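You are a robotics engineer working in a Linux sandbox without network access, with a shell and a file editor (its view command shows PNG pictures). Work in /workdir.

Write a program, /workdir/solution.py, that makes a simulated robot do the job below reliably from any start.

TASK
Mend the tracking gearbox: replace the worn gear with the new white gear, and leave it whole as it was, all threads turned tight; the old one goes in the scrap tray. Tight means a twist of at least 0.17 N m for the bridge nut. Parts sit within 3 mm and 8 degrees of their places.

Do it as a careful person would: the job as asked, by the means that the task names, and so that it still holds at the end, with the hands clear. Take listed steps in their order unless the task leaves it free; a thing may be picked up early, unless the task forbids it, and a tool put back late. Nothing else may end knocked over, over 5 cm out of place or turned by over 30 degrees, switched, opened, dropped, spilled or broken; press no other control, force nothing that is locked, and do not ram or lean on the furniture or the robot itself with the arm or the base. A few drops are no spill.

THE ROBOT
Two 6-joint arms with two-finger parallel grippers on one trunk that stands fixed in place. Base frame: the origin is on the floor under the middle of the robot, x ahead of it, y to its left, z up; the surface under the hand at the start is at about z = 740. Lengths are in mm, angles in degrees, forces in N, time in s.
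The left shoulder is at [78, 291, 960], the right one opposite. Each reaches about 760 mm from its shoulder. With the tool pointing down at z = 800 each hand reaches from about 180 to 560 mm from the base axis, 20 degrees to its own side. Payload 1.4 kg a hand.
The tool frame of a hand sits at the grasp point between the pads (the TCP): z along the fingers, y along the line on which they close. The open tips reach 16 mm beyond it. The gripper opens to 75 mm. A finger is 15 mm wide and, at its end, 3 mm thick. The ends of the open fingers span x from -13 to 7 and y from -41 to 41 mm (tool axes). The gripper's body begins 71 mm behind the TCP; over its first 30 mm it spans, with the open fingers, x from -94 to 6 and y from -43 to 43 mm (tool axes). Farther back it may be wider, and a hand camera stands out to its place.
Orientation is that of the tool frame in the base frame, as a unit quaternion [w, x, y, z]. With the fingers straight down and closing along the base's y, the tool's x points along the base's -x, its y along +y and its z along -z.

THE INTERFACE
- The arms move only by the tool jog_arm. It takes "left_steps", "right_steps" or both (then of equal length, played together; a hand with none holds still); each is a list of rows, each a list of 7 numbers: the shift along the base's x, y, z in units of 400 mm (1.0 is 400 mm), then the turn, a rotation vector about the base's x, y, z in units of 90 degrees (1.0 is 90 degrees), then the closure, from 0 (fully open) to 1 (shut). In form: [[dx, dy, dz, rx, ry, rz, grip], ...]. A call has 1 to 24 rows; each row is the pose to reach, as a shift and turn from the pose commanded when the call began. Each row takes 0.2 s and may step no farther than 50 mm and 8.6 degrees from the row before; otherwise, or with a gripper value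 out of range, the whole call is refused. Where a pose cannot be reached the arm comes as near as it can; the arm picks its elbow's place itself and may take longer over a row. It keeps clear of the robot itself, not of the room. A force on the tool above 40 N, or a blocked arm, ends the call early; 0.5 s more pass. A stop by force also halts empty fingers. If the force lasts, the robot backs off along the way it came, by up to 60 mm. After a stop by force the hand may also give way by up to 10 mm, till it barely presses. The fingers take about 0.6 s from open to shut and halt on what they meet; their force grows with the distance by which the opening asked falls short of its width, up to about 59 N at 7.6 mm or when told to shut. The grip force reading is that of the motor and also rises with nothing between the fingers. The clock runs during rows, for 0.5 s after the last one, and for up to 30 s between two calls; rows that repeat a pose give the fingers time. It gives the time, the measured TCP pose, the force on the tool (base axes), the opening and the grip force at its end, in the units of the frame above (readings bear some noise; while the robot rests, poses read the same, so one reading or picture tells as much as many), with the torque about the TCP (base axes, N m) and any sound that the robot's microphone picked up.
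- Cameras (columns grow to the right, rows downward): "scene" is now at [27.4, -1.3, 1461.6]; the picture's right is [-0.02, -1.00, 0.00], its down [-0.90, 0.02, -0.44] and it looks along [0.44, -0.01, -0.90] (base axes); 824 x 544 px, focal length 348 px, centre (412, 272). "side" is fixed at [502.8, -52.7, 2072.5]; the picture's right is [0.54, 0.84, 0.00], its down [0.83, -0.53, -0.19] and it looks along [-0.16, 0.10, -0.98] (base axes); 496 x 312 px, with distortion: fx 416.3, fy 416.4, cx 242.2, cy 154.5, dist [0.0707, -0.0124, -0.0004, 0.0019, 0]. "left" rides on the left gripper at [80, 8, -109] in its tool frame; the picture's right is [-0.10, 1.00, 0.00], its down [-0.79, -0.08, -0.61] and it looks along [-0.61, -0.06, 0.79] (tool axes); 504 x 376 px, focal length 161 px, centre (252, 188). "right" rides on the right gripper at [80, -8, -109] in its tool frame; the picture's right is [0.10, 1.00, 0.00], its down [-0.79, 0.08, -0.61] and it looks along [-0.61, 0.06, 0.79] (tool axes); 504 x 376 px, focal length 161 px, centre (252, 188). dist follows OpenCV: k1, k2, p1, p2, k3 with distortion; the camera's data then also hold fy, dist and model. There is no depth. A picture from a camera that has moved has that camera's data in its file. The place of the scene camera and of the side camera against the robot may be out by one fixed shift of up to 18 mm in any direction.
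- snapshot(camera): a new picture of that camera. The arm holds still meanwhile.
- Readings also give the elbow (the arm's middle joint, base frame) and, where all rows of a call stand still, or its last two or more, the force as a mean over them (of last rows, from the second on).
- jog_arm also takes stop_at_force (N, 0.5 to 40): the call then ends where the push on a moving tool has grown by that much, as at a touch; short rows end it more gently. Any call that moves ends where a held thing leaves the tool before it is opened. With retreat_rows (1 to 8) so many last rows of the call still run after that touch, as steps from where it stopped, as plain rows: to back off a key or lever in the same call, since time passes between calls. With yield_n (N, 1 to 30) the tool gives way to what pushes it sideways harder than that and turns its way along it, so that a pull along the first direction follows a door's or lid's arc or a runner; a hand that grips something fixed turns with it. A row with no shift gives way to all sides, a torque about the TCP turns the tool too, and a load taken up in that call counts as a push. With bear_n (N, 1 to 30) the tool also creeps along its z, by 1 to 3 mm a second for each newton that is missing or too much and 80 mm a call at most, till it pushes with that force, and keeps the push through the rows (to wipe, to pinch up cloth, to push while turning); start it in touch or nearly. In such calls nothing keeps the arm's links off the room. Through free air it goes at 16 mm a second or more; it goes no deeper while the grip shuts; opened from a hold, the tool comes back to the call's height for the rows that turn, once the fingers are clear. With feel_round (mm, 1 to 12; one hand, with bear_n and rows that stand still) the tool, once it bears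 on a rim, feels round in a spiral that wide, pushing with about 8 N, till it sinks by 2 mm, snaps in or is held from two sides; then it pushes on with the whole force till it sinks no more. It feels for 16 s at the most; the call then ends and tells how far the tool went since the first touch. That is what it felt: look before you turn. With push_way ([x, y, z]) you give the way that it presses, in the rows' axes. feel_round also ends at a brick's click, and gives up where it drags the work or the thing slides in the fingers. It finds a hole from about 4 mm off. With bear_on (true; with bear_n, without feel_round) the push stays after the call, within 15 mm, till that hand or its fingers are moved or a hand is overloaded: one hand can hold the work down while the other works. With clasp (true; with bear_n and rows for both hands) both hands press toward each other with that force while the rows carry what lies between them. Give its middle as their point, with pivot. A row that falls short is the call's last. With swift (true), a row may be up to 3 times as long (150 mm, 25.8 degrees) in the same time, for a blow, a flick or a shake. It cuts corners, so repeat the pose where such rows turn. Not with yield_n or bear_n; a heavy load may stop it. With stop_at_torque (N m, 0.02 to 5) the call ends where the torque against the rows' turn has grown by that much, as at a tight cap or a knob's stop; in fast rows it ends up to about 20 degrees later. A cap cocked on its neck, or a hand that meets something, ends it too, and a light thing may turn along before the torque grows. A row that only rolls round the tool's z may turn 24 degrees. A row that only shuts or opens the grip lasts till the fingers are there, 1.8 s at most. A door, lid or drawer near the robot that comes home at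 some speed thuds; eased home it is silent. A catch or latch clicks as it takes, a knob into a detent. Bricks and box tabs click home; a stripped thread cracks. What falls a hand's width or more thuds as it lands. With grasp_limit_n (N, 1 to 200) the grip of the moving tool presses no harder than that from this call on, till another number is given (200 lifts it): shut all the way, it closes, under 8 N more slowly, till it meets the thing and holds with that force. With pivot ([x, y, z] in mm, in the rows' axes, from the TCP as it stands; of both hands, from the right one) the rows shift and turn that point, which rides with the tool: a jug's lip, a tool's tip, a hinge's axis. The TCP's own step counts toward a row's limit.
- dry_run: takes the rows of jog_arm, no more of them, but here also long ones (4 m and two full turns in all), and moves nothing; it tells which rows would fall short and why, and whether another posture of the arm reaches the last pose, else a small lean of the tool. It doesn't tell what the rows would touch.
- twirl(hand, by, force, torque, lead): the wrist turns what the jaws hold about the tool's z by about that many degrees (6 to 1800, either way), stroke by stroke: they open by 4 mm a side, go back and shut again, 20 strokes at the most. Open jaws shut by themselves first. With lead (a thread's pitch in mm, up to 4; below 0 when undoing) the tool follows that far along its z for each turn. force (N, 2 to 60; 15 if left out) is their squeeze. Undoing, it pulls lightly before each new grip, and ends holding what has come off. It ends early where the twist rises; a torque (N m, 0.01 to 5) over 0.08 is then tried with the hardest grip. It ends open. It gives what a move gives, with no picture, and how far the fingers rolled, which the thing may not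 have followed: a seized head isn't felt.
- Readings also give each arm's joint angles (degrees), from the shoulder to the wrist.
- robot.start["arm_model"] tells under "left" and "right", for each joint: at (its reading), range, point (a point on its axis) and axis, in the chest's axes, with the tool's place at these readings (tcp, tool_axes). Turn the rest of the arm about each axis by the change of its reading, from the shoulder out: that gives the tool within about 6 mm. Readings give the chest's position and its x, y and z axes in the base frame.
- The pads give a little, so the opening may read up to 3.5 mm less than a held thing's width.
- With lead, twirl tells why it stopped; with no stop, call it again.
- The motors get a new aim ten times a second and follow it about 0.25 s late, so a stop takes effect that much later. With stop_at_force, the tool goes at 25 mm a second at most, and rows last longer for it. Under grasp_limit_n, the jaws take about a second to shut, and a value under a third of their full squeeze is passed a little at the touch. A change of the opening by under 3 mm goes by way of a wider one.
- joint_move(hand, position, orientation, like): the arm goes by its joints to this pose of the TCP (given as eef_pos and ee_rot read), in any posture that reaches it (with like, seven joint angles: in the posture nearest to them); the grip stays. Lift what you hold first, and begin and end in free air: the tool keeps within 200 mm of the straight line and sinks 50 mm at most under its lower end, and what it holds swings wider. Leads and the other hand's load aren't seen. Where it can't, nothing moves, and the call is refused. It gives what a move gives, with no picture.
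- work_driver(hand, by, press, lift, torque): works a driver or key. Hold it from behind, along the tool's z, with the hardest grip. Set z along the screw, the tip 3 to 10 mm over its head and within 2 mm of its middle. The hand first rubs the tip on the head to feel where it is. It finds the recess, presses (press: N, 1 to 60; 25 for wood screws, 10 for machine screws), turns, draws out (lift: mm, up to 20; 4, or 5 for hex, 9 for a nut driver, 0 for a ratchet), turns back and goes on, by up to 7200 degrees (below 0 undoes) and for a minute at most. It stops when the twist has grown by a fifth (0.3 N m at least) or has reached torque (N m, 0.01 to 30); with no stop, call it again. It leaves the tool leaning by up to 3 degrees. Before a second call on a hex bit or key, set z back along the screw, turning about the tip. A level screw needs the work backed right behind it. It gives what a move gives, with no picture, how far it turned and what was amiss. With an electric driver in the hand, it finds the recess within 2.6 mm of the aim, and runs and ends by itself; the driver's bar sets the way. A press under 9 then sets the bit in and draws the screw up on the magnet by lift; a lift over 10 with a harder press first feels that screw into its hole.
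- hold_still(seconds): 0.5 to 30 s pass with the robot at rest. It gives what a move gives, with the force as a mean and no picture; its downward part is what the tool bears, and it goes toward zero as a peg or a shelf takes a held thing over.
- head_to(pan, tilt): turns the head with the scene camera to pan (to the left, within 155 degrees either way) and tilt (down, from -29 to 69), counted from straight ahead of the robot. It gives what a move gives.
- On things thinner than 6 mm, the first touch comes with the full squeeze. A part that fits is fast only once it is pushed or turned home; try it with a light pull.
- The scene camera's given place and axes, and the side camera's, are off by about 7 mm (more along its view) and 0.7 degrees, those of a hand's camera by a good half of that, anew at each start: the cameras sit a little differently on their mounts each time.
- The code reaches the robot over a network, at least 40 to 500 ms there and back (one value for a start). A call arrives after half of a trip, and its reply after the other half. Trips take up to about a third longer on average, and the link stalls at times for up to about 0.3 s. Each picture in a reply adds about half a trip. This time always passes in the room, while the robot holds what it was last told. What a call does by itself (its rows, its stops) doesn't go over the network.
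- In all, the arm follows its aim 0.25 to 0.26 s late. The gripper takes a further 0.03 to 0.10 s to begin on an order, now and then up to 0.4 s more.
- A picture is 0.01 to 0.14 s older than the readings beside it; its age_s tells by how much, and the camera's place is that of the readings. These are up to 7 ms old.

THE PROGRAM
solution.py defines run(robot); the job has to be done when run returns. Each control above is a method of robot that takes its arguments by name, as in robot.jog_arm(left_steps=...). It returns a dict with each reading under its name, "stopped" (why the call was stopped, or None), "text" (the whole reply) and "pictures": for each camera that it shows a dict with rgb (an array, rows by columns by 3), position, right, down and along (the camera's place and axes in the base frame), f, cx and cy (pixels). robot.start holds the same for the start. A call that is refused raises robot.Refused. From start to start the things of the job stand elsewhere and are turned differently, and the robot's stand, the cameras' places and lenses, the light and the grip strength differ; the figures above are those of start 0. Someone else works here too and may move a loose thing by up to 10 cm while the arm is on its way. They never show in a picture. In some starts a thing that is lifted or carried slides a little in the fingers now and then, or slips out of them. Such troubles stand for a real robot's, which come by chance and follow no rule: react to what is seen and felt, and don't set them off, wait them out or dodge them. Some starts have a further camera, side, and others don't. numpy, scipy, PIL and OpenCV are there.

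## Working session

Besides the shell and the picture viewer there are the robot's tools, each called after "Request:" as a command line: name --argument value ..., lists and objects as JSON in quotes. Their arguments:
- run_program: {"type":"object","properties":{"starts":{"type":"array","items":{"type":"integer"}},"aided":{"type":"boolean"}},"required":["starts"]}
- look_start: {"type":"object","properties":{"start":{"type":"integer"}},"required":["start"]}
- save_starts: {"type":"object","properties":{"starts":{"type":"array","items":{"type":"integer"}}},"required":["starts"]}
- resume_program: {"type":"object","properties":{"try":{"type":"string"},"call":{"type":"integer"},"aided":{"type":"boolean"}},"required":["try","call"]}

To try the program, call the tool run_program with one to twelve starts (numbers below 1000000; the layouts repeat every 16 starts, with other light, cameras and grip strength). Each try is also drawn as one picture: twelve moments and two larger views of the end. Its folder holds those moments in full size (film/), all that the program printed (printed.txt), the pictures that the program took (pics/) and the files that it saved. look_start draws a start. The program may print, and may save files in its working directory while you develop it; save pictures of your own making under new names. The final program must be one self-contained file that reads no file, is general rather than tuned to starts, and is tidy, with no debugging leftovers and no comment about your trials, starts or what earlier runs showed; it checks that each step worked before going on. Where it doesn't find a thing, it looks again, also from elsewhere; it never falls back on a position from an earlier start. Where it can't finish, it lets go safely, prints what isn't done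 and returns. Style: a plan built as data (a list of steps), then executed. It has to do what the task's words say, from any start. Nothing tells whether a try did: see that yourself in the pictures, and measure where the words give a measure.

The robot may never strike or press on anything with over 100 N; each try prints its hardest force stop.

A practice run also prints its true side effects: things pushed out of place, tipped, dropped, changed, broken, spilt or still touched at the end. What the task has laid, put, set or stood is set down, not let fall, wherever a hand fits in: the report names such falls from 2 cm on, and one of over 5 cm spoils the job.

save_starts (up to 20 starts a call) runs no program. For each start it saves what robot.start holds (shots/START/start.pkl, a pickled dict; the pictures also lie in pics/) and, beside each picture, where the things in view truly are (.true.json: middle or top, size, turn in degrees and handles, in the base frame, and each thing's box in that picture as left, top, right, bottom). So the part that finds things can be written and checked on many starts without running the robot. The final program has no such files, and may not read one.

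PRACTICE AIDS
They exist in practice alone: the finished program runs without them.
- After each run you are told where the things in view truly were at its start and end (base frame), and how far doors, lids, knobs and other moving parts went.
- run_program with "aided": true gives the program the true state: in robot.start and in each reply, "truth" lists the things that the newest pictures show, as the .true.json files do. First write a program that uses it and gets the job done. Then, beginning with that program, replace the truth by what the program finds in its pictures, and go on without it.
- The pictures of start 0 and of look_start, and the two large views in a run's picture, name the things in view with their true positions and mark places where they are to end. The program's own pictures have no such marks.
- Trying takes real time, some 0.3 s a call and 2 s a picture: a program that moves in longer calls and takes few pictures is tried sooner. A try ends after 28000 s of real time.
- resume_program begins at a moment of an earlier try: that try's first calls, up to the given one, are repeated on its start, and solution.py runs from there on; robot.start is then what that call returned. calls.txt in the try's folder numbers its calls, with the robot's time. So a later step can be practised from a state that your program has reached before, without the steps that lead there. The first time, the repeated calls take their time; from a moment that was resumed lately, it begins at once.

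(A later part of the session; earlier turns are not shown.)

```bash
cd /workdir/dev; cat src/e_bench.py; cat src/f_grips.py
```

```text
# ---------------------------------------------------------------- knowing what is where

class Bench:
    """What is known of the things on the board, and the looking that keeps it true."""

    def __init__(self, robot):
        self.robot = robot
        self.hands = [Hand(robot, side) for side in ("left", "right")]
        self.table = 740.0
        self.board = self.gearbox = None
        self.scene_error = None  # takes the scene camera's given pose to its true one
        self.seated = {name: 0.0 for name in KINDS if name not in ("white gear", "tray")}  # height over the seat
        self.lying = {}          # poses of the loose things
        self.hand = None         # the working hand, which alone is out over the board
        self.held = None         # name of the part in that hand
        self.hold = None         # its pose in the tool's frame
        self.taken = None        # the same as expected from gripping it
        self.grip = None         # the grip last tried
        self.snags = Counter()   # how often each grip has failed in the present step
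        self.trued = set()

    def seat(self, name, height=0.0):
        return self.gearbox @ shift(*KINDS[name].seat) @ shift(z=height)

    def place(self, name):
        """Where a thing is; None if that is not known."""
        if name in self.seated:
            return self.seat(name, np.clip(self.seated[name], 0, KINDS[name].lands or None))
        return self.hand.tool @ self.hold if name == self.held else self.lying.get(name)

    def forget(self, name):
        self.seated.pop(name, None)
        self.lying.pop(name, None)
        if self.held == name:
            self.held = None

    def assembly(self, without=()):
        """The chassis with the parts that sit on it; the gears, having play, do not lend their edges."""
        solids = CHASSIS + RESTS
        for name in sorted(set(self.seated) - set(without)):
            part = offset_solids(KINDS[name].solids, (inverse(self.gearbox) @ self.place(name))[:3, 3])
            solids = solids + [s._replace(edges=None) if "gear" in name else s for s in part]
        return solids

    def loose(self, without=()):
        return [(place, KINDS[name].solids) for name, place in self.lying.items() if name not in without]

    def obstacles(self, without=()):
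        return [(self.gearbox, self.assembly(without))] + self.loose(without)

    def inside_board(self, points):
        """How far inside the board's rim the outermost of the points lies."""
        local = apply(inverse(self.board), np.atleast_2d(points))[:, :2]
        return min((local - (BOARD_X[0], BOARD_Y[0])).min(), ((BOARD_X[1], BOARD_Y[1]) - local).min())

    def in_tray(self, place):
        return "tray" in self.lying and np.abs((inverse(self.lying["tray"]) @ place)[:2, 3]).max() < 30

    @property
    def safe_height(self):
        return self.board[2, 3] + STUD_TOP + 50

    def unsettle(self, mm=0.6, degrees=0.25):
        """The gearbox stands loose, so each touch may have moved it a little."""
        for hand in self.hands:
            hand.truing.unsettle(mm, degrees)

    # ---- hand pictures

    def look(self, at_gearbox=False):
        """Takes a hand picture; trues the arm on the gearbox and checks the held part in it."""
        view = self.hand.picture()
        if self.held:
            self.check_hold(view)
        if not self.true_up(view, 0.42 if at_gearbox else 0.6) and at_gearbox:
            self.unsettle(4, 1.5)
            if not self.true_up(view, 0.5, wide=True):
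                raise Trouble("the gearbox is not where it was")
        return view

    def true_up(self, view, least_share, wide=False):
        """Fits the gearbox to the view, which tells where the working hand truly is."""
        hand = self.hand
        camera = hand.camera
        back = inverse(camera)
        others = [(back @ place, solids) for place, solids in self.loose()]
        if self.held:
            others.append((inverse(hand.mount) @ self.hold, KINDS[self.held].solids))
        guess, solids, centre = back @ self.gearbox, self.assembly(), inverse(hand.mount)[:3, 3]
        doubt = turned(4 * hand.truing.covariance(hand.joints, hand.play) + spread(1.5, 0.5), back[:3, :3])
        start = view.search(guess, solids) if wide else None
        fit = view.fit(guess, solids, others, centre, doubt, (8, 6, 4, 3, 2.5) if wide else (5, 3, 2.5), start)
        if fit.matched < 60 or fit.share < least_share:
            return False
        seen = self.gearbox @ inverse(fit.frame) @ inverse(hand.mount)
        noise = np.linalg.inv(fit.information / 1.2 ** 2 + np.linalg.inv(spread(100, 30)))
        self.say("true", None, fit.matched, round(fit.share, 2), difference(seen, hand.tool))
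        hand.truing.learn(hand.joints, hand.play, seen, turned(noise, camera[:3, :3]) + spread(0.1, 0.05))
        return True

    def fit_part(self, view, camera, name, guess, doubt, reaches=(5, 3, 2.5)):
        """Fits a part near a guessed pose, whose doubt is given in the world's axes.

        Gives its pose and the share of its edges that were found there.
        """
        back = inverse(camera)
        others = [(back @ place, solids) for place, solids in self.obstacles([name])]
        if self.held not in (None, name):
            others.append((back @ self.place(self.held), KINDS[self.held].solids))
        frame = back @ guess
        fit = view.fit(frame, KINDS[name].solids, others, frame[:3, 3], turned(doubt, back[:3, :3]), reaches)
        return camera @ fit.frame, fit.share * (fit.matched >= 12)

    def check_hold(self, view):
        """Measures how the held part sits between the fingers, where it may also have slid."""
        hand = self.hand
        guess = hand.tool @ self.taken
        (place, share), (slid, slid_share) = (
            self.fit_part(view, hand.camera, self.held, guess, turned(doubt, hand.tool[:3, :3]), reaches)
            for doubt, reaches in ((spread((1.5, 0.25, 0.5), (0.3, 0.6, 0.4)), (5, 3, 2.5)),
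                                   (spread((6, 0.25, 4), (0.3, 8, 0.4)), (10, 7, 5, 3, 2.5))))
        self.say("hold", self.held, share, difference(inverse(hand.tool) @ place, self.taken), slid_share, difference(inverse(hand.tool) @ slid, self.taken))
        if slid_share > max(0.65, share + 0.25):
            self.hold = self.taken = inverse(hand.tool) @ slid
        elif share > 0.5:
            self.hold = inverse(hand.tool) @ place

    def height_on_pin(self, view, camera, name, expected):
        """How high over its seat the view shows a part; None if it does not show there."""
        place, share = self.fit_part(view, camera, name, self.seat(name, expected), spread((0.4, 0.4, 4), 0.3))
        self.say("on pin", name, share, difference(place, self.seat(name)))
        return place[2, 3] - self.seat(name)[2, 3] if share > 0.55 else None

    def fit_lying(self, view, camera, name, guess):
        """Fits a loose thing that lies on the board, the table or the tray, or leans on the board's rim."""
        inside = self.inside_board(guess[:3, 3])
        in_tray = name != "tray" and self.in_tray(guess)
        if -KINDS[name].solids[0].a < inside < 8 and not in_tray:
            return self.fit_part(view, camera, name, guess, spread((6, 6, 3), (12, 12, 8)), (7, 5, 3, 2.5))
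        guess = level(guess)
        guess[2, 3] = self.board[2, 3] + (TRAY[0].high if in_tray else -BOARD_THICKNESS if inside < 0 else 0)
        return self.fit_part(view, camera, name, guess, spread((6, 6, 0.7), (0.4, 0.4, 8)), (7, 5, 3, 2.5))

    def confirm(self, view, camera, name, guess):
        """Takes a loose thing's pose from the view if the thing shows near the guess."""
        place, share = self.fit_lying(view, camera, name, guess)
        if name == "plate":
            other_way = self.fit_lying(view, camera, name, place @ pose(turn(np.pi * UP)))
            place, share = other_way if other_way[1] > share + 0.03 else (place, share)
            self.say("flipped", name, other_way[1])
        found = share > (0.52 if KINDS[name].solids[0].round else 0.8)
        if found:
            self.lying[name] = place
        self.say("confirm", name, found, share)
        return found

    def refind(self, view, camera, name):
        """Looks for a loose thing where it was, else all over the board, else on its pin; tells whether it shows."""
        kind = KINDS[name]
        if name in self.lying and self.confirm(view, camera, name, self.lying[name]):
            return True
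        guesses = colour_peaks(view, camera, kind.solids, apply(self.board, (30, 0, 0)), 400,
                               self.obstacles([name, "tray"] if name == "worn gear" else [name]))
        if any(self.inside_board(guess[:3, 3]) > -130 and self.confirm(view, camera, name, guess) for guess in guesses):
            return True
        if name not in self.lying and kind.seat not in [None] + [KINDS[other].seat for other in self.seated]:
            height = self.height_on_pin(view, camera, name, kind.lands / 2)
            if height is not None:
                self.seated[name] = np.clip(height, 0, kind.lands)
        return name in self.seated

    # ---- the scene camera

    def rest(self, hand):
        """Brings a hand back beside the board."""
        height = hand.tool[2, 3] if self.board is None else self.safe_height
        hand.travel(pose(pointing_down(0, 10), (240, 305 * hand.sign, self.table + 240)), height)
        if self.hand is hand and not self.held:
            self.hand = None

    def scene(self):
        return View(self.robot.snapshot(camera="scene")["pictures"]["scene"])

    def survey(self):
        """With both hands out of the way, finds the gearbox, the tray and the new gear."""
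        for hand in self.hands:
            self.rest(hand)
        self.gearbox = np.eye(4)
        for head in (None, (0, 54), (15, 60), (-15, 60)):
            if head:
                self.robot.head_to(pan=head[0], tilt=head[1])
            view = self.scene()
            fit = find_gearbox(view, self.assembly(), self.table)
            if fit:
                break
        else:
            raise Trouble("the gearbox was not found")
        self.board = self.gearbox = level(view.given @ fit.frame)
        self.scene_error = self.gearbox @ inverse(view.given @ fit.frame)
        for hand in self.hands:
            hand.truing.centre = self.gearbox[:3, 3]
        for name in ("tray", "white gear"):
            self.refind(view, self.scene_error @ view.given, name)

    def review(self):
        """Takes the working hand out of the way and finds everything anew with the scene camera."""
        if self.hand:
            self.rest(self.hand)
        view = self.scene()
        camera = self.scene_error @ view.given
        guess, solids = inverse(camera) @ self.gearbox, self.assembly()
        doubt = turned(spread((40, 40, 0.5), (0.2, 0.2, 15)), guess[:3, :3])
        others = [(inverse(camera) @ place, body) for place, body in self.loose()]
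        fit = max((view.fit(guess, solids, others, guess[:3, 3], doubt, (5, 4, 3, 2.5, 2), start)
                   for start in (guess, view.search(guess, solids, 60, range(-16, 17, 4), (1,)))),
                  key=lambda fit: fit.matched)
        self.say("review", None, fit.matched, round(fit.share, 2), difference(camera @ fit.frame, self.gearbox))
        if fit.share > 0.55:
            if np.linalg.norm(difference(camera @ fit.frame, self.gearbox) * (1, 1, 0, 0, 0, POSTS[0])) > 15:
                self.gearbox = level(camera @ fit.frame)
                self.unsettle(4, 1.5)
            else:
                camera = self.gearbox @ inverse(fit.frame)
        for name in reversed(KINDS):
            if name not in self.seated and name != self.held:
                self.refind(view, camera, name)

    # ---- looking from elsewhere

    def hover(self, ahead, aside, height, yaw, lean):
        """Takes the working hand over a point of the board, or as near to it as the arm goes freely."""
        hand = self.hand
        target = pose(pointing_down(yaw * hand.sign, lean), apply(self.gearbox, (ahead, aside * hand.sign, height)))
        for _ in range(40):
            if hand.room_at(target) < 10:
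                outward = target[:2, 3] - hand.chain.points[0, :2]
                target[:2, 3] += 0.06 * outward * (330 / np.linalg.norm(outward) - 1)
        hand.travel(target, target[2, 3])

    def call_up(self, hand):
        """Makes this the working hand; the first time, it learns its camera and its arm."""
        if self.hand not in (None, hand):
            self.rest(self.hand)
        self.hand = hand
        if hand.side in self.trued:
            return
        seen = 0
        for ahead, aside, yaw, lean in ((-10, 50, -10, 12), (-30, 40, -55, 25), (-20, 80, 25, 20)):
            self.hover(ahead, aside, 150, yaw, lean)
            view = hand.picture()
            if not seen:
                hand.mount = find_mount([view], [hand.gap], hand.mount)[0]
            seen += self.true_up(view, 0.55, wide=True)
        if seen < 2:
            raise Trouble(f"the {hand.side} hand's camera did not find the gearbox")
        self.trued.add(hand.side)

    def locate(self, name):
        """Where a thing is; if that is not known, the hand cameras search the board for it."""
        for hand in [self.hand] if self.held else self.hands[::-1]:
            for ahead, aside in ((-40, 200), (90, 200), (90, 30), (-60, 30)):
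                if self.place(name) is None:
                    self.call_up(hand)
                    self.hover(ahead, aside, 190, 0, 25)
                    view = self.look()
                    self.refind(view, hand.camera, name)
        if self.place(name) is None:
            raise Trouble(f"the {name} was not found")
        return self.place(name)


# ---------------------------------------------------------------- choosing grips and spots

SLACK = 14.0   # how much wider than a part the fingers open round it
TRUNK = 135.0  # how far the hand must keep from the robot's own axis

# lean: about the closing line; side: the tool's yaw against a long part's (both in degrees).
Grip = namedtuple("Grip", "hand lean side", defaults=[None])
# How a nut is turned: the grip and the tool's yaws (degrees) at the ends and the middle of a stroke.
Swing = namedtuple("Swing", "grip low middle high")


def grip_pose(place, kind, yaw, lean):
    """The tool's pose for holding a part that stands at the place; yaw and lean in degrees."""
    rotation = place[:3, :3] @ level(place)[:3, :3].T @ pointing_down(yaw, lean)
    tips = apply(place, (0, 0, kind.tips + 5 * abs(np.sin(np.radians(lean)))))
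    return pose(rotation, tips - rotation @ (1 - lean / 12, 0, TIP))


class Planner(Bench):
    """Chooses hands, grips and spots on the board by reach and by clearance."""

    def awkwardness(self, name, grip, place, yaw):
        """The cost of holding a part so; infinite where the arm or the room forbids it."""
        hand, target = grip.hand, grip_pose(place, KINDS[name], yaw, grip.lean)
        room = hand.room_at(target)
        if room > 6:
            room = min(room, hand.room_at(shift(z=self.safe_height - target[2, 3]) @ target) + 3)
        if room <= 6:
            return np.inf
        points = apply(target, hand_points(KINDS[name].width + SLACK))
        gap = clearance(points, self.obstacles([name]) + [(self.board, BEHIND_BOARD)])
        if gap < 2 or points[-45:, 2].min() < self.board[2, 3] + 8 or np.hypot(*points.T[:2]).min() < TRUNK:
            return np.inf
        return max(0, 22 - room) + 3 * max(0, 7 - gap) + 0.02 * hand.reach(place)

    def rate(self, name, grip, place):
        """The least cost of a grip on a part at the place, and the tool's yaw that gives it."""
        if grip.side:
            yaw = np.degrees(heading(place)) + grip.side
            return self.awkwardness(name, grip, place, yaw), yaw
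        bearing, best = grip.hand.bearing(place), (np.inf, 0.0)
        for aside in (0, 20, -20, 45, -45, 70, -70, 95, -95):
            if 0.02 * grip.hand.reach(place) + 0.06 * abs(aside) < best[0]:
                best = min(best, (self.awkwardness(name, grip, place, bearing + aside) + 0.06 * abs(aside), bearing + aside))
        return best

    def yaw_for(self, name, grip, place):
        cost, yaw = self.rate(name, grip, place)
        if cost == np.inf:
            raise Trouble(f"the {grip.hand.side} hand cannot hold the {name} there")
        return yaw

    def choose_grips(self, name, places, count=1):
        """The best grips that serve at all of the part's places, each with its cost."""
        found = []
        for lean in (10, 18, 2, 26, -6, 34, 42):
            for hand in self.hands:
                for side in (None,) if KINDS[name].solids[0].round else (-90, 90):
                    grip = Grip(hand, lean, side)
                    cost = 0.5 * abs(lean - 10) + 3 * (hand is not self.hand) + 8 * self.snags[grip]
                    limit = found[-1][0] if len(found) == count else np.inf
                    for place in places:
                        cost += self.rate(name, grip, place)[0] if cost < limit else 0
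                    if cost < limit:
                        found = sorted(found + [(cost, grip)], key=lambda item: item[0])[:count]
        return found

    def choose_swing(self, name):
        """The swing that turns a nut through the longest stroke."""
        options, place = [], self.seat(name, THREAD)
        for hand in self.hands:
            bearing = hand.bearing(place)
            for lean in (8, 16, 24, 32):
                def fits(aside):
                    return hand.room_at(grip_pose(shift(z=10) @ place, KINDS[name], bearing + aside, lean)) > 10
                left, right = (next((aside - 10 for aside in range(0, 101, 10) if not fits(way * aside)), 100)
                               for way in (1, -1))
                swing = Swing(Grip(hand, lean), bearing - right, bearing + (left - right) / 2, bearing + left)
                if left + right >= 70 and self.awkwardness(name, swing.grip, place, swing.middle) < np.inf:
                    options.append((2 * lean - left - right + 0.1 * hand.reach(place), swing))
        if not options:
            raise Trouble(f"no hand can turn the {name}")
        return min(options, key=lambda option: option[0])[1]

    def free_spots(self, name):
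        """Places on the board where the part would lie clear of everything; one is kept for the plate."""
        solids, others, spots = KINDS[name].solids, self.obstacles([name]), []
        if name != "plate" and "plate" in self.seated:
            others.append((self.choose_move("plate", self.seat("plate"))[1], PLATE))
        shape = np.vstack([footprint(solids, 14) * (1, 1, 0) + height * UP for height in (5, 26)])
        for yaw in (0,) if solids[0].round else (0, -90, 90):
            for x in np.arange(BOARD_X[0] + 25, 100, 12):
                for y in np.arange(-280, 281, 20):
                    spot = self.board @ pose(turn(np.radians(yaw) * UP), (x, y, 0))
                    points = apply(spot, shape)
                    if self.inside_board(points) > 6 and clearance(points, others) > 16:
                        spots.append(spot)
        return spots

    def choose_move(self, name, source, grip=None, goal=None):
        """A grip for the part at its source (unless it has one) and a free spot that this grip serves too.

        With a goal, some grip must lead on from the spot to there.
        """
        spots, best = self.free_spots(name), (np.inf, None, None)
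        for cost, grip in [(0, grip)] if grip else self.choose_grips(name, [source], 6):
            detours = [0.03 * np.linalg.norm(difference(spot, source if goal is None else goal) * (1, 1, 0, 0, 0, 60))
                       + 0.06 * abs(np.clip(reach, 280, 400) - reach) for spot in spots for reach in [grip.hand.reach(spot)]]
            for k in np.argsort(detours)[:40]:
                total = 2 * cost + detours[k]
                total += self.rate(name, grip, spots[k])[0] if total + 7 < best[0] else np.inf
                if total < best[0] and (goal is None or self.choose_grips(name, [spots[k], goal])):
                    best = (total, grip, spots[k])
        if best[1] is None:
            raise Trouble(f"the {name} cannot be moved to a free spot")
        return best[1:]
```

```bash
cd /workdir/runs; awk '$1>=165 && $1<=228 || /TROUBLE|NOTE/' 013_start20/trace.txt | grep -v "^MARK" | cut -c1-230 | head -70
```

```text
  165 true  269 0.91 [-0.1  0.1  0.2 -0.1  0.1  0.1] L gap 37.4 Fz -1 Mz 0.05 | chassis moved [0. 0. 0.] yaw 0 tilt 0
  165 on pin left nut 1.0 [ 0.1 -0.1  3.6  0.   0.  -0. ] L gap 37.4 Fz -1 Mz 0.05 | true [  1 105  88] yaw -132 tilt 0 err [-1.  -0.   0.3] mytilt 0.0
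  166 stroke left nut 4.44 True L gap 23.5 Fz -1 Mz -0.04 | true [  1 105  89] yaw 68 tilt 0 err [-1.  -0.  -0.2] mytilt 0.0
  171 true  262 0.89 [-0.2 -0.1  0.3  0.   0.2  0.1] L gap 37.4 Fz 0 Mz 0.05 | chassis moved [0. 0. 0.] yaw 0 tilt 0
  171 on pin left nut 0.86 [ 0.1  0.   4.3 -0.  -0.   0. ] L gap 37.4 Fz 0 Mz 0.05 | true [  1 105  89] yaw 68 tilt 0 err [-1.  -0.  -0.2] mytilt 0.0
  172 stroke left nut 4.99 True L gap 23.8 Fz 0 Mz -0.08 | true [  1 105  90] yaw -92 tilt 1 err [-1.  -0.  -0.6] mytilt 0.0
  176 true  268 0.93 [ 0.   0.9  0.6  0.  -0.1  0. ] L gap 37.8 Fz -1 Mz 0.00 | chassis moved [0. 0. 0.] yaw 0 tilt 0
  176 on pin left nut 0.98 [ 0.1  0.   4.9 -0.   0.   0. ] L gap 37.8 Fz -1 Mz 0.00 | true [  1 105  89] yaw -92 tilt 0 err [-1.  -0.   0.4] mytilt 0.0
  177 stroke left nut 5.55 True L gap 23.4 Fz 1 Mz -0.09 | true [  1 105  90] yaw 106 tilt 0 err [-1.  -0.  -0.1] mytilt 0.0
  180 true  273 0.93 [ 0.   0.6  0.6 -0.  -0.  -0. ] L gap 37.4 Fz -2 Mz -0.02 | chassis moved [0. 0. 0.] yaw 0 tilt 0
  180 on pin left nut 1.0 [0.  0.  5.4 0.  0.  0. ] L gap 37.4 Fz -2 Mz -0.02 | true [  1 105  90] yaw 106 tilt 0 err [-1.  -0.  -0.1] mytilt 0.0
  181 stroke left nut 6.11 True L gap 23.5 Fz 0 Mz -0.04 | true [  1 105  91] yaw -53 tilt 1 err [-1.  -0.  -0.6] mytilt 0.0
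  184 true  273 0.93 [-0.3 -0.2  0.4  0.  -0.1  0. ] L gap 37.4 Fz -1 Mz 0.03 | chassis moved [0. 0. 0.] yaw 0 tilt 0
  184 on pin left nut 1.0 [-0.   0.1  6.  -0.  -0.   0. ] L gap 37.4 Fz -1 Mz 0.03 | true [  1 105  90] yaw -53 tilt 0 err [-1.  -0.   0.4] mytilt 0.0
   NOTE 185 stopped in row 7 (left hand): the held thing left the tool; the commanded pose is now the measured one
  185 stroke left nut 6.36 False L gap 0.0 Fz -0 Mz 0.01 | true [  1 105  90] yaw -69 tilt 0 err [-1.  -0.   0.4] mytilt 0.0
TROUBLE 185 Trouble('the left nut is not between the fingers')
  191 review  360 0.9 [ 0.4  0.2  0.2  0.1  0.1 -0.1] L gap 14.1 Fz 2 Mz -0.05 | chassis moved [0. 0. 0.] yaw 0 tilt 0
  191 confirm tray True 0.99 L gap 14.1 Fz 2 Mz -0.05 | true [  55 -230   12] yaw -90 tilt 0 err [ 0.9 -0.5  0.3] mytilt 0.1
  191 confirm white gear True 1.0 L gap 14.1 Fz 2 Mz -0.05 | true [-121   57    9] yaw 148 tilt 0 err [-0.5 -0.6 -0. ] mytilt 0.1
  191 confirm right nut True 0.87 L gap 14.1 Fz 2 Mz -0.05 | true [-79  99   7] yaw 77 tilt 0 err [-0.5  0.3  0.4] mytilt 0.0
  191 confirm left nut True 1.0 L gap 14.1 Fz 2 Mz -0.05 | true [  1 105  90] yaw -69 tilt 0 err [ 60.3  29.2 -82.6] mytilt 0.0
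  194 true  356 0.97 [-0.5  0.8 -0.1 -0.  -0.6  0.3] L gap 37.0 Fz 2 Mz -0.02 | chassis moved [0. 0. 0.] yaw 0 tilt 0
  194 reach plate [ -1.1  -1.6 -38.3  -0.2   0.7  -0.6] L gap 37.0 Fz 2 Mz -0.02 | true [ 1  0 74] yaw -90 tilt 0 err [-1. -0.  0.] mytilt 0.0
  199 home [-0.8  0.4 -1.2  0.1  0.3 -0.4]
  201 home [-0.1 -0.4  0.4 -0.1 -0.1 -0.1]
  202 true  309 0.97 [ 0.3 -0.5  0.1 -0.  -0.4 -0. ] L gap 37.0 Fz 1 Mz -0.06 | chassis moved [0. 0. 0.] yaw 0 tilt 0
  202 reach plate [-0.2  0.8 -0.5  0.2  0.3  0.1] L gap 37.0 Fz 1 Mz -0.06 | true [ 1  0 74] yaw -90 tilt 0 err [-1. -0.  0.] mytilt 0.0
  204 slide plate 14.0 6.8 [-0.8  0.7 -7.2  0.1  0.6 -0. ] L gap 23.0 Fz -5 Mz 0.00 | true [ 0  0 80] yaw -90 tilt 1 err [-1.1  0.7  0.8] mytilt 0.4
  206 slide plate 14.0 7.92 [-1.4 -0.8 -6.1  0.1  0.7  0.1] L gap 23.0 Fz -5 Mz 0.06 | true [ 0  0 81] yaw -90 tilt 1 err [-1.7 -0.8  0.9] mytilt 0.5
  208 slide plate 14.0 8.95 [-0.4 -1.1 -5.1 -0.2  0.5  0.1] L gap 23.0 Fz -2 Mz 0.00 | true [ 1  0 82] yaw -90 tilt 1 err [-1.6 -1.1  1. ] mytilt 0.3
  209 slide plate 28.0 16.3 [ -0.5  -0.7 -11.7  -0.1   0.8  -0. ] L gap 23.0 Fz -5 Mz -0.02 | true [ 1  0 88] yaw -90 tilt 5 err [-1.9 -0.7  2.3] mytilt 0.6
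  211 slide plate 28.0 18.92 [-1.   0.9 -9.1  0.1  1.   0.2] L gap 23.0 Fz -6 Mz 0.02 | true [ 0  0 91] yaw -90 tilt 7 err [-1.4  0.9  1.9] mytilt 0.8
  213 slide plate 28.0 22.38 [-1.1 -0.2 -5.6  0.1  0.7  0. ] L gap 23.0 Fz -5 Mz -0.03 | true [ 0  1 94] yaw -90 tilt 8 err [-1.4 -1.2  2.4] mytilt 0.5
  216 hold plate 0.33 [-1.1 -0.1 -0.  -0.1 -0.2 -0.4] 0.91 [ -1.5   0.    2.9  -0.  -19.9   0.3] L gap 23.0 Fz -8 Mz -0.04 | true [  1   6 112] yaw -89 tilt 19 err [-2.2 -0.7  3.4] mytilt 1.8
  216 true  142 1.0 [ 1.7 -0.  -0.5  0.2 -0.1 -0.2] L gap 23.0 Fz -8 Mz -0.04 | chassis moved [0. 0. 0.] yaw 0 tilt 0
  221 hold plate 0.58 [-1.4 -0.  -0.2 -0.   0.3  0.5] 0.78 [ 1.1  0.   1.1  0.  13.4  0.1] L gap 23.0 Fz 2 Mz -0.09 | true [-44  -5  49] yaw -90 tilt 15 err [-34.3 -88.6   0.3] mytilt 2.1
  222 down plate 39.02 L gap 23.0 Fz 13 Mz -0.28 | true [-45  -4  44] yaw -91 tilt 18 err [-33.7 -88.4  -2. ] mytilt 3.5
TROUBLE 222 Trouble('something is in the way of the plate')
   NOTE 226 heard: thud, thud, thud, thud
   NOTE 226 stopped in row 14 (left hand): the held thing left the tool; the commanded pose is now the measured one
TROUBLE 226 Trouble('the left hand did not get there (stopped in row 14 (left hand): the held thing left the tool; the commanded pose is now the measured one)')
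TROUBLE 246 Trouble("the right hand's camera did not find the gearbox")
TROUBLE 263 Trouble("the right hand's camera did not find the gearbox")
TROUBLE 281 Trouble("the right hand's camera did not find the gearbox")
```

```bash
cd /workdir/runs; show(){ awk -v a=$2 -v b=$3 '($1>=a && $1<=b) || ($1=="NOTE" && $2>=a && $2<=b) || ($1=="TROUBLE" && $2>=a && $2<=b)' 013_start$1/trace.txt | grep -v "^MARK" | cut -c1-200; }; show 27 200 235; echo; show 19 845 870
```

```text
  203 true  179 0.87 [ 0.   0.2  0.7 -0.2 -0.   0.1] L gap 37.4 Fz -1 Mz 0.00 | chassis moved [1. 0. 0.] yaw 0 tilt 0
  203 on pin left nut 1.0 [ 0.1 -0.1  5.9  0.   0.   0. ] L gap 37.4 Fz -1 Mz 0.00 | true [  0 105  90] yaw -58 tilt 0 err [-0.   0.   0.4] mytilt 0.0
   NOTE 204 stopped in row 7 (left hand): the held thing left the tool; the commanded pose is now the measured one
  204 stroke left nut 6.35 False L gap 0.0 Fz 0 Mz 0.04 | true [ -1 105  90] yaw -65 tilt 0 err [1.  0.  0.4] mytilt 0.0
TROUBLE 204 Trouble('the left nut is not between the fingers')
  210 review  373 0.91 [0.8 0.5 0.1 0.  0.1 0.6] L gap 14.0 Fz 2 Mz -0.06 | chassis moved [1. 1. 0.] yaw 0 tilt 0
  210 confirm tray True 1.0 L gap 14.0 Fz 2 Mz -0.06 | true [  19 -214   12] yaw 148 tilt 0 err [-1.6  0.5  0.3] mytilt 0.1
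  210 confirm white gear True 1.0 L gap 14.0 Fz 2 Mz -0.06 | true [-134 -132    8] yaw -90 tilt 20 err [-1.2  2.   0.2] mytilt 19.8
  210 confirm right nut True 1.0 L gap 14.0 Fz 2 Mz -0.06 | true [ -94 -201    7] yaw 48 tilt 0 err [-2.5  1.8  0.4] mytilt 0.0
  210 confirm left nut True 0.92 L gap 14.0 Fz 2 Mz -0.06 | true [ -1 105  90] yaw -62 tilt 0 err [ 68.7  22.6 -82.6] mytilt 0.0
  214 true  386 0.94 [ 0.4  1.4  0.6 -0.4 -0.3  0.1] L gap 37.1 Fz 2 Mz 0.02 | chassis moved [1. 1. 0.] yaw 0 tilt 0
  214 reach plate [ -0.3  -4.3 -37.2  -0.4   0.5  -0. ] L gap 37.1 Fz 2 Mz 0.02 | true [ 0 -1 74] yaw -89 tilt 0 err [0. 1. 0.] mytilt 0.0
  219 home [-1.7 -0.3 -0.3 -0.   0.5  0. ]
  221 home [-0.1 -0.  -1.7  0.  -0.  -0.1]
  222 true  334 0.86 [-0.7  0.4  0.3 -0.1 -0.  -0.1] L gap 37.1 Fz 2 Mz -0.01 | chassis moved [1. 1. 0.] yaw 0 tilt 0
  222 reach plate [ 0.8 -0.   1.5  0.   0.   0.2] L gap 37.1 Fz 2 Mz -0.01 | true [ 0 -1 74] yaw -89 tilt 0 err [0. 1. 0.] mytilt 0.0
  224 slide plate 14.0 6.45 [ 0.5  0.7 -7.5  0.3  0.1 -0. ] L gap 23.1 Fz -5 Mz 0.00 | true [-1  0 80] yaw -89 tilt 0 err [0.4 0.7 0.4] mytilt 0.3
  226 slide plate 14.0 6.63 [ 0.4  1.1 -7.3  0.4  0.2  0. ] L gap 23.1 Fz -6 Mz -0.04 | true [-1  0 80] yaw -89 tilt 0 err [0.3 1.2 0.6] mytilt 0.5
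  228 slide plate 14.0 8.13 [ 0.5  0.8 -5.9  0.1  0.3  0.1] L gap 23.1 Fz -3 Mz -0.04 | true [-1  0 82] yaw -89 tilt 1 err [0.3 0.8 0.1] mytilt 0.4
  229 slide plate 28.0 14.68 [ -0.1   0.5 -13.3   0.2   0.6  -0.3] L gap 23.1 Fz -5 Mz -0.03 | true [-2  0 88] yaw -90 tilt 5 err [0.6 0.6 0.7] mytilt 0.7
  231 slide plate 28.0 17.76 [  0.2   1.1 -10.2   0.5   0.4  -0.2] L gap 23.1 Fz -7 Mz 0.02 | true [-2  0 91] yaw -90 tilt 7 err [1.  1.1 0.8] mytilt 0.7
  233 slide plate 28.0 20.16 [ 0.5  2.1 -7.8  0.2  0.4  0.1] L gap 23.1 Fz -6 Mz -0.03 | true [-1  1 94] yaw -89 tilt 8 err [0.3 1.1 0.2] mytilt 0.5
TROUBLE 233 Trouble('the plate sticks on its pin')

  845 torque right nut 8.0 8.57 L gap 23.5 Fz 1 Mz 0.08 | true [  -3 -105   84] yaw 47 tilt 0 err [ 3.  -0.   0.4] mytilt 0.0
  846 torque right nut 4.0 4.65 L gap 23.3 Fz 3 Mz 0.14 | true [  -3 -105   84] yaw 43 tilt 0 err [ 3.  -0.   0.4] mytilt 0.0
  847 torque right nut 0.0 0.66 L gap 23.3 Fz 0 Mz 0.09 | true [  -3 -105   84] yaw 39 tilt 0 err [ 3.  -0.   0.4] mytilt 0.0
  848 torque right nut -4.0 -3.17 L gap 23.3 Fz 0 Mz 0.09 | true [  -3 -105   84] yaw 35 tilt 0 err [ 3.  -0.   0.4] mytilt 0.0
  849 torque right nut -8.0 -6.95 L gap 23.3 Fz 0 Mz 0.16 | true [  -3 -105   84] yaw 32 tilt 0 err [ 3.  -0.   0.4] mytilt 0.0
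  850 torque right nut -12.0 -10.72 L gap 23.3 Fz 0 Mz 0.19 | true [  -3 -105   84] yaw 28 tilt 0 err [ 3.  -0.   0.4] mytilt 0.0
  851 torque right nut -16.0 -14.48 L gap 23.3 Fz 0 Mz 0.22 | true [  -3 -105   84] yaw 25 tilt 0 err [ 3.  -0.   0.4] mytilt 0.0
  852 torque right nut -20.0 -18.41 L gap 23.3 Fz 0 Mz 0.24 | true [  -3 -105   84] yaw 21 tilt 0 err [ 3.  -0.   0.4] mytilt 0.0
  853 torque right nut -24.0 -22.06 L gap 23.3 Fz -0 Mz 0.30 | true [  -3 -105   84] yaw 19 tilt 0 err [ 3.  -0.   0.4] mytilt 0.0
  854 torque right nut -28.0 -26.08 L gap 23.3 Fz -0 Mz 0.32 | true [  -3 -105   84] yaw 16 tilt 0 err [ 3.  -0.   0.4] mytilt 0.0
  858 true  435 0.82 [ 0.2  0.1  0.2 -0.1  0.4  0. ] L gap 37.4 Fz -0 Mz -0.05 | chassis moved [2. 0. 0.] yaw -1 tilt 0
  858 on pin right nut 0.72 [ 0. -0.  0.  0. -0.  0.] L gap 37.4 Fz -0 Mz -0.05 | true [  -2 -105   84] yaw 16 tilt 0 err [ 2.  -0.   0.4] mytilt 0.0
   NOTE 859 stopped in row 17 (left hand): the held thing left the tool; the commanded pose is now the measured one
  859 stroke right nut -0.37 False L gap 0.0 Fz 1 Mz -0.02 | true [  -2 -105   84] yaw -3 tilt 0 err [ 2.  -0.   0.4] mytilt 0.0
TROUBLE 859 Trouble('the right nut is not between the fingers')
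  865 review  353 0.88 [ 3.1 -0.3  0.1  0.   0.  -1.1] L gap 14.1 Fz 1 Mz -0.06 | chassis moved [3. 0. 0.] yaw -1 tilt 0
  865 confirm tray True 1.0 L gap 14.1 Fz 1 Mz -0.06 | true [ -50 -285   12] yaw -97 tilt 0 err [ 5.1 -0.7  0.3] mytilt 0.1
  865 confirm worn gear True 0.91 L gap 14.1 Fz 1 Mz -0.06 | true [ -50 -286   13] yaw -119 tilt 0 err [ 6.5 -0.7  0. ] mytilt 0.1
  865 confirm right nut False 0.0 L gap 14.1 Fz 1 Mz -0.06 | unknown; true [(array([  5., 105.,  84.]), 0), (array([   1., -105.,   84.]), 0)]
  865 confirm right nut True 1.0 L gap 14.1 Fz 1 Mz -0.06 | true [  -2 -105   84] yaw -3 tilt 0 err [ 62.5   2.4 -76.6] mytilt 0.0
TROUBLE 865 Trouble('the right nut cannot be moved to a free spot')
  866 review  343 0.87 [ 3.1 -0.4  0.1  0.   0.  -1. ] L gap 14.1 Fz 1 Mz -0.06 | chassis moved [3. 0. 0.] yaw -1 tilt 0
  866 confirm tray True 1.0 L gap 14.1 Fz 1 Mz -0.06 | true [ -50 -285   12] yaw -97 tilt 0 err [ 4.7 -0.6  0.3] mytilt 0.1
  866 confirm worn gear True 0.86 L gap 14.1 Fz 1 Mz -0.06 | true [ -50 -286   13] yaw -119 tilt 0 err [ 6.1 -0.7 -0. ] mytilt 0.1
  866 confirm right nut True 1.0 L gap 14.1 Fz 1 Mz -0.06 | true [  -2 -105   84] yaw -3 tilt 0 err [ 62.5   2.3 -76.6] mytilt 0.0
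TROUBLE 866 Trouble('the right nut cannot be moved to a free spot')
  867 review  338 0.85 [ 3.1 -0.3  0.1  0.   0.  -1. ] L gap 14.1 Fz 1 Mz -0.06 | chassis moved [3. 0. 0.] yaw -1 tilt 0
  867 confirm tray True 1.0 L gap 14.1 Fz 1 Mz -0.06 | true [ -50 -285   12] yaw -97 tilt 0 err [ 4.8 -0.6  0.3] mytilt 0.1
  867 confirm worn gear True 0.91 L gap 14.1 Fz 1 Mz -0.06 | true [ -50 -286   13] yaw -119 tilt 0 err [ 6.3 -0.8 -0. ] mytilt 0.1
  867 confirm right nut True 1.0 L gap 14.1 Fz 1 Mz -0.06 | true [  -2 -105   84] yaw -3 tilt 0 err [ 62.5   2.3 -76.6] mytilt 0.0
TROUBLE 867 Trouble('the right nut cannot be moved to a free spot')
  868 review  342 0.86 [ 3.1 -0.3  0.1  0.   0.  -1. ] L gap 14.1 Fz 1 Mz -0.06 | chassis moved [3. 0. 0.] yaw -1 tilt 0
  868 confirm tray True 1.0 L gap 14.1 Fz 1 Mz -0.06 | true [ -50 -285   12] yaw -97 tilt 0 err [ 4.7 -0.6  0.3] mytilt 0.1
  868 confirm worn gear True 0.9 L gap 14.1 Fz 1 Mz -0.06 | true [ -50 -286   13] yaw -119 tilt 0 err [ 6.2 -0.6 -0. ] mytilt 0.1
  868 confirm right nut True 1.0 L gap 14.1 Fz 1 Mz -0.06 | true [  -2 -105   84] yaw -3 tilt 0 err [ 62.5   2.3 -76.6] mytilt 0.0
TROUBLE 868 Trouble('the right nut cannot be moved to a free spot')
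```

```bash
cd /workdir/runs; grep -h "NOTE" 013_start*/trace.txt | sed 's/NOTE [0-9]* //; s/row [0-9]*/row N/; s/[0-9.]* N m/X Nm/g' | cut -c1-150 | sort | uniq -c | sort -rn | head -30; grep  "left the tool\|heard" 013_start*/trace.txt | grep NOTE | cut -c1-140
```

```text
     23    stopped in row N (left hand): the torque grew by the amount asked; the commanded pose is now the measured one
     15    left hand out of reach, approached as far as the arm can: row N (row 1: the arm would meet the robot's body; short by 32.0 mm and 1.0 degrees)
     12    stopped in row N (right hand): the torque grew by the amount asked; the commanded pose is now the measured one
     10    left hand out of reach, approached as far as the arm can: row N (row 1: the arm would meet the robot's body; short by 16.0 mm and 1.0 degrees)
      9    left hand out of reach, approached as far as the arm can: row N (row 1: the arm would meet the robot's body; short by 15.0 mm and 1.0 degrees)
      8    stopped in row N (left hand): the held thing left the tool; the commanded pose is now the measured one
      4    right hand out of reach, approached as far as the arm can: row N (row 1: the arm would meet the robot's body; short by 26.0 mm and 3.0 degrees)
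      4    right hand out of reach, approached as far as the arm can: row N (row 1: the arm would meet the robot's body; short by 21.0 mm and 2.0 degrees)
      3    right hand out of reach, approached as far as the arm can: row N (row 1: the arm would meet the robot's body; short by 24.0 mm and 2.0 degrees)
      2    right hand out of reach, approached as far as the arm can: row N (row 1: the arm would meet the robot's body; short by 28.0 mm and 4.0 degrees)
      2    right hand out of reach, approached as far as the arm can: row N (row 1: the arm would meet the robot's body; short by 27.0 mm and 4.0 degrees)
      2    right hand out of reach, approached as far as the arm can: row N (row 1: the arm would meet the robot's body; short by 23.0 mm and 2.0 degrees)
      2    left hand out of reach, approached as far as the arm can: row N (row 1: the arm would meet the robot's body; short by 31.0 mm and 1.0 degrees)
      2    left hand out of reach, approached as far as the arm can: row N (row 1: the arm would meet the robot's body; short by 30.0 mm and 1.0 degrees)
      1    right hand out of reach, approached as far as the arm can: row N (row 2: the arm would meet the robot's body; short by 4.0 mm and 0.0 degrees)
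      1    right hand out of reach, approached as far as the arm can: row N (row 1: the arm would meet the robot's body; short by 26.0 mm and 4.0 degrees)
      1    right hand out of reach, approached as far as the arm can: row N (row 1: the arm would meet the robot's body; short by 25.0 mm and 3.0 degrees)
      1    right hand out of reach, approached as far as the arm can: row N (row 1: the arm would meet the robot's body; short by 20.0 mm and 2.0 degrees)
      1    left hand out of reach, approached as far as the arm can: row N (row 4: the arm would meet the robot's body; short by 11.0 mm and 1.0 degrees)
      1    left hand out of reach, approached as far as the arm can: row N (row 1: the arm would meet the robot's body; short by 8.0 mm and 1.0 degrees)
      1    left hand out of reach, approached as far as the arm can: row N (row 1: the arm would meet the robot's body; short by 33.0 mm and 1.0 degrees)
      1    left hand out of reach, approached as far as the arm can: row N (row 1: the arm would meet the robot's body; short by 14.0 mm and 1.0 degrees)
      1    heard: thud, thud, thud, thud
013_start19/trace.txt:   NOTE 859 stopped in row 17 (left hand): the held thing left the tool; the commanded pose is now the measured one
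013_start20/trace.txt:   NOTE 185 stopped in row 7 (left hand): the held thing left the tool; the commanded pose is now the measured one
013_start20/trace.txt:   NOTE 226 heard: thud, thud, thud, thud
013_start20/trace.txt:   NOTE 226 stopped in row 14 (left hand): the held thing left the tool; the commanded pose is now the measured one
013_start23/trace.txt:   NOTE 383 stopped in row 13 (left hand): the held thing left the tool; the commanded pose is now the measured one
013_start23/trace.txt:   NOTE 557 stopped in row 12 (left hand): the held thing left the tool; the commanded pose is now the measured one
013_start27/trace.txt:   NOTE 204 stopped in row 7 (left hand): the held thing left the tool; the commanded pose is now the measured one
013_start29/trace.txt:   NOTE 494 stopped in row 11 (left hand): the held thing left the tool; the commanded pose is now the measured one
013_start32/trace.txt:   NOTE 565 stopped in row 17 (left hand): the held thing left the tool; the commanded pose is now the measured one
```

```bash
cd /workdir/dev; cat lib.py | head -60; cat show.py; cat src/b_models.py | sed -n 1,120p
```

```text
import glob,os,pickle,json,sys,time
_d=os.path.dirname(os.path.abspath(__file__))
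exec(compile(''.join(open(f).read() for f in sorted(glob.glob(_d+'/src/[a-y]_*.py'))),'src','exec'))
Bench.say=Hand.say=lambda *a: None
from mont import mont,scat
np.set_printoptions(precision=2,suppress=True,linewidth=180)
def start(s): return pickle.load(open(f'/workdir/shots/{s}/start.pkl','rb'))
def truth(s):
    T={}
    for f in glob.glob(f'/workdir/shots/{s}/pics/*.true.json'):
        for t in json.load(open(f))['things']:
            if 'centre' in t: T[t['name']]=t
    return T
from lib import *
from PIL import Image,ImageDraw
def load(run): return pickle.load(open(f'/workdir/runs/{run}/log.pkl','rb'))
def pictures(L): return {n:list(r['pictures'].values())[0] for n,name,kw,r in L['log'] if name=='snapshot'}
def overlay(pic,fits,scale=2,guess=False,crop=None):
    v=View(pic); im=Image.fromarray(np.asarray(pic['rgb'],np.uint8)); im=im.resize((im.width*scale,im.height*scale),Image.BICUBIC); d=ImageDraw.Draw(im)
    for f in fits:
        v.free=np.unpackbits(f['free'])[:v.free.size].reshape(v.free.shape).astype(np.float32)
        S=[Solid(*x) for x in f['solids']]; O=[(T,[Solid(*x) for x in SS]) for T,SS in f['others']]
        for fr,col in ([(f['guess'],(255,0,255))] if guess else [])+[(f['frame'],(0,255,0))]:
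            p,px,n,c=v.visible_edges(fr,S,O)
            for a,b in (px+.5)*scale-.5: d.point((round(a),round(b)),fill=col)
    if crop: im=im.crop([c*scale for c in crop])
    return im
if __name__=='__main__':
    import argparse
    ap=argparse.ArgumentParser(); ap.add_argument('run'); ap.add_argument('pics',nargs='*',type=int); ap.add_argument('-s',type=int,default=1); ap.add_argument('-c',type=int,default=3); ap.add_argument('-g',action='store_true'); ap.add_argument('-n',action='store_true'); ap.add_argument('--crop',type=int,nargs=4)
    a=ap.parse_args(); L=load(a.run); P=pictures(L)
    ns=a.pics or list(P)
    print(list(P))
    ims=[overlay(P[n],[] if a.n else [f for f in L['fits'] if f['pic']==n],a.s,a.g,a.crop) for n in ns]
    for f in L['fits']:
        if f['pic'] in ns: print(f['pic'],f['solids'][0][1],f['matched'],round(f['share'],2))
    mont(ims,a.c,labels=ns)
# ---------------------------------------------------------------- shapes of the things

COLOURS = {
    "wood": (165, 135, 92), "dark": (58, 62, 70), "steel": (135, 135, 125), "hole": (45, 45, 42),
    "brass": (150, 110, 22), "orange": (190, 75, 25), "blue": (45, 70, 175), "worn": (140, 105, 65),
    "white": (195, 195, 185), "red": (140, 25, 25),
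}

# An upright box (half sizes a, b) or cylinder (radius a). "edges" tells which
# of its edges are worth measuring: its "outline", the rim of its "top", or None.
Solid = namedtuple("Solid", "round colour x y low high a b edges")


def box(colour, x, y, low, high, a, b, edges="outline"):
    return Solid(False, colour, x, y, low, high, a, b, edges)


def cylinder(colour, x, y, low, high, radius, edges="outline"):
    return Solid(True, colour, x, y, low, high, radius, radius, edges)


def gear_shape(colour, hub, rim=28.4):
    return [cylinder(colour, 0, 0, 0, 7.5, rim), cylinder(colour, 0, 0, 7.5, 18, hub, None),
            cylinder("hole", 0, 0, 18, 18.02, 3.0, "top")]


# The gearbox's frame lies on the board under its middle, y towards the motor.
POSTS = (105.0, -105.0)
SHAFTS = (24.0, -13.5, -51.0)
STUD_TOP, SHAFT_TOP = 90.0, 76.0
CHASSIS = (
    [box("dark", 0, 0, 24, 30.6, 44.4, 119.3), cylinder("brass", 0, 61.5, 33, 41, 9, None)]
    + [cylinder("steel", 0, y, 30.6, 71, 6.8) for y in POSTS]
    + [cylinder("steel", 0, y, 71, STUD_TOP, 3) for y in POSTS]
    + [cylinder("steel", 0, y, 30.6, SHAFT_TOP, 2.5) for y in SHAFTS]
    + [cylinder("hole", x, y, 0, 24, 9, None) for x in (-35, 35) for y in (-108, 108)]
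)
RESTS = [box("wood", 110, y, 0, 10, 22, 4, None) for y in (-50, 50)]
BOARD_X, BOARD_Y, BOARD_THICKNESS = (-130.0, 190.0), (-330.0, 330.0), 9.0
BEHIND_BOARD = [box("wood", 305, 0, 0, 260, 100, 330, None)]
NUT = [cylinder("brass", 0, 0, 4.3, 14.8, 12.35), cylinder("brass", 0, 0, 0, 4.3, 7, None),
       cylinder("hole", 0, 0, 14.8, 14.82, 3.6, "top")]
PLATE = ([box("steel", 0, 0, 0, 6, 12.1, 118.1)]
         + [cylinder("hole", 0, y, 6, 6.02, 3.6, "top") for y in SHAFTS])
TRAY = ([box("red", 0, 0, 0, 4, 53.3, 53.3, None)]
        + [box("red", s * 51.3, 0, 1.5, 24, 2, 50) for s in (-1, 1)]
        + [box("red", 0, s * 51.3, 1.5, 24, 50, 2) for s in (-1, 1)])

PITCH, THREAD = 1.0, 6.0  # of the studs: a nut comes free this high over its seat

# seat: the part's foot in the gearbox's frame; pin: top of what it slides onto;
# width: across the grip; tips: height of the fingertips over its foot when held;
# lands: how high over its seat it comes to rest when it is put on.
Kind = namedtuple("Kind", "solids seat pin width tips lands", defaults=[None] * 4 + [0.0])
KINDS = {
    "left nut": Kind(NUT, (0, POSTS[0], 77), STUD_TOP, 23.5, 3.5, THREAD),
    "right nut": Kind(NUT, (0, POSTS[1], 77), STUD_TOP, 23.5, 3.5, THREAD),
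    "plate": Kind(PLATE, (0, 0, 71), STUD_TOP, 23, 0.0),
    "orange gear": Kind(gear_shape("orange", 7), (0, SHAFTS[2], 51), SHAFT_TOP, 17.5, 9.5),
    "blue gear": Kind(gear_shape("blue", 9), (0, SHAFTS[1], 42), SHAFT_TOP, 17.5, 9.5),
    "worn gear": Kind(gear_shape("worn", 9, 27), (0, SHAFTS[0], 33), SHAFT_TOP, 17.5, 9.5),
    "white gear": Kind(gear_shape("white", 9), (0, SHAFTS[0], 33), SHAFT_TOP, 17.5, 9.5),
    "tray": Kind(TRAY),
}


def offset_solids(solids, by):
    return [s._replace(x=s.x + by[0], y=s.y + by[1], low=s.low + by[2], high=s.high + by[2]) for s in solids]


def footprint(solids, spacing=6.0):
    """Points that cover a thing as seen from above, at the height of its widest solid's top."""
    main = solids[0]
    x, y = np.meshgrid(*(np.linspace(-half, half, int(2 * half / spacing) + 2) for half in (main.a, main.b)))
    if main.round:
        x, y = np.array([x, y]) * np.maximum(np.abs(x), np.abs(y)) / (np.hypot(x, y) + 1e-9)
    return np.c_[x.ravel(), y.ravel(), np.full(x.size, main.high)]


def ray_depth(solid, origin, rays):
    """How far along each ray the solid is met (infinite where it is missed)."""
    x, y = origin[0] - solid.x, origin[1] - solid.y
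    with np.errstate(divide="ignore", invalid="ignore"):
        spans = [((solid.low - origin[2]) / rays[:, 2], (solid.high - origin[2]) / rays[:, 2])]
        if solid.round:
            a, b = rays[:, 0] ** 2 + rays[:, 1] ** 2, x * rays[:, 0] + y * rays[:, 1]
            root = np.sqrt(b * b - a * (x * x + y * y - solid.a ** 2))
            spans.append(((-b - root) / a, (-b + root) / a))
        else:
            spans.append(((-solid.a - x) / rays[:, 0], (solid.a - x) / rays[:, 0]))
            spans.append(((-solid.b - y) / rays[:, 1], (solid.b - y) / rays[:, 1]))
        enter = np.max([np.minimum(*span) for span in spans], 0)
        leave = np.min([np.maximum(*span) for span in spans], 0)
        return np.where((enter < leave) & (enter > 0), enter, np.inf)


def clearance(points, bodies):
    """The least distance from any of the points to any solid of the bodies."""
    least = np.inf
    for frame, solids in bodies:
        local = apply(inverse(frame), points)
        for s in solids:
            x, y = np.abs(local[:, 0] - s.x), np.abs(local[:, 1] - s.y)
            z = np.maximum(s.low - local[:, 2], local[:, 2] - s.high)
            gaps = np.c_[np.hypot(x, y) - s.a, z] if s.round else np.c_[x - s.a, y - s.b, z]
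            least = min(least, (np.linalg.norm(np.maximum(gaps, 0), axis=1) + np.minimum(gaps.max(1), 0)).min())
    return least


def segment(start, end, outward, count):
    """Points on a straight edge, each with the edge's direction and its outward side."""
    start, end = np.array(start, float), np.array(end, float)
    along = (end - start) / np.linalg.norm(end - start)
    points = start + (end - start) * ((np.arange(count) + 0.5) / count)[:, None]
    return np.hstack([points, np.tile(np.r_[along, outward], (count, 1))])


def outline(solid, eye, spacing=2.5):
    """Edge points of a solid as seen from the eye, in the form that segment gives."""
    middle = np.array([solid.x, solid.y, (solid.low + solid.high) / 2])
```

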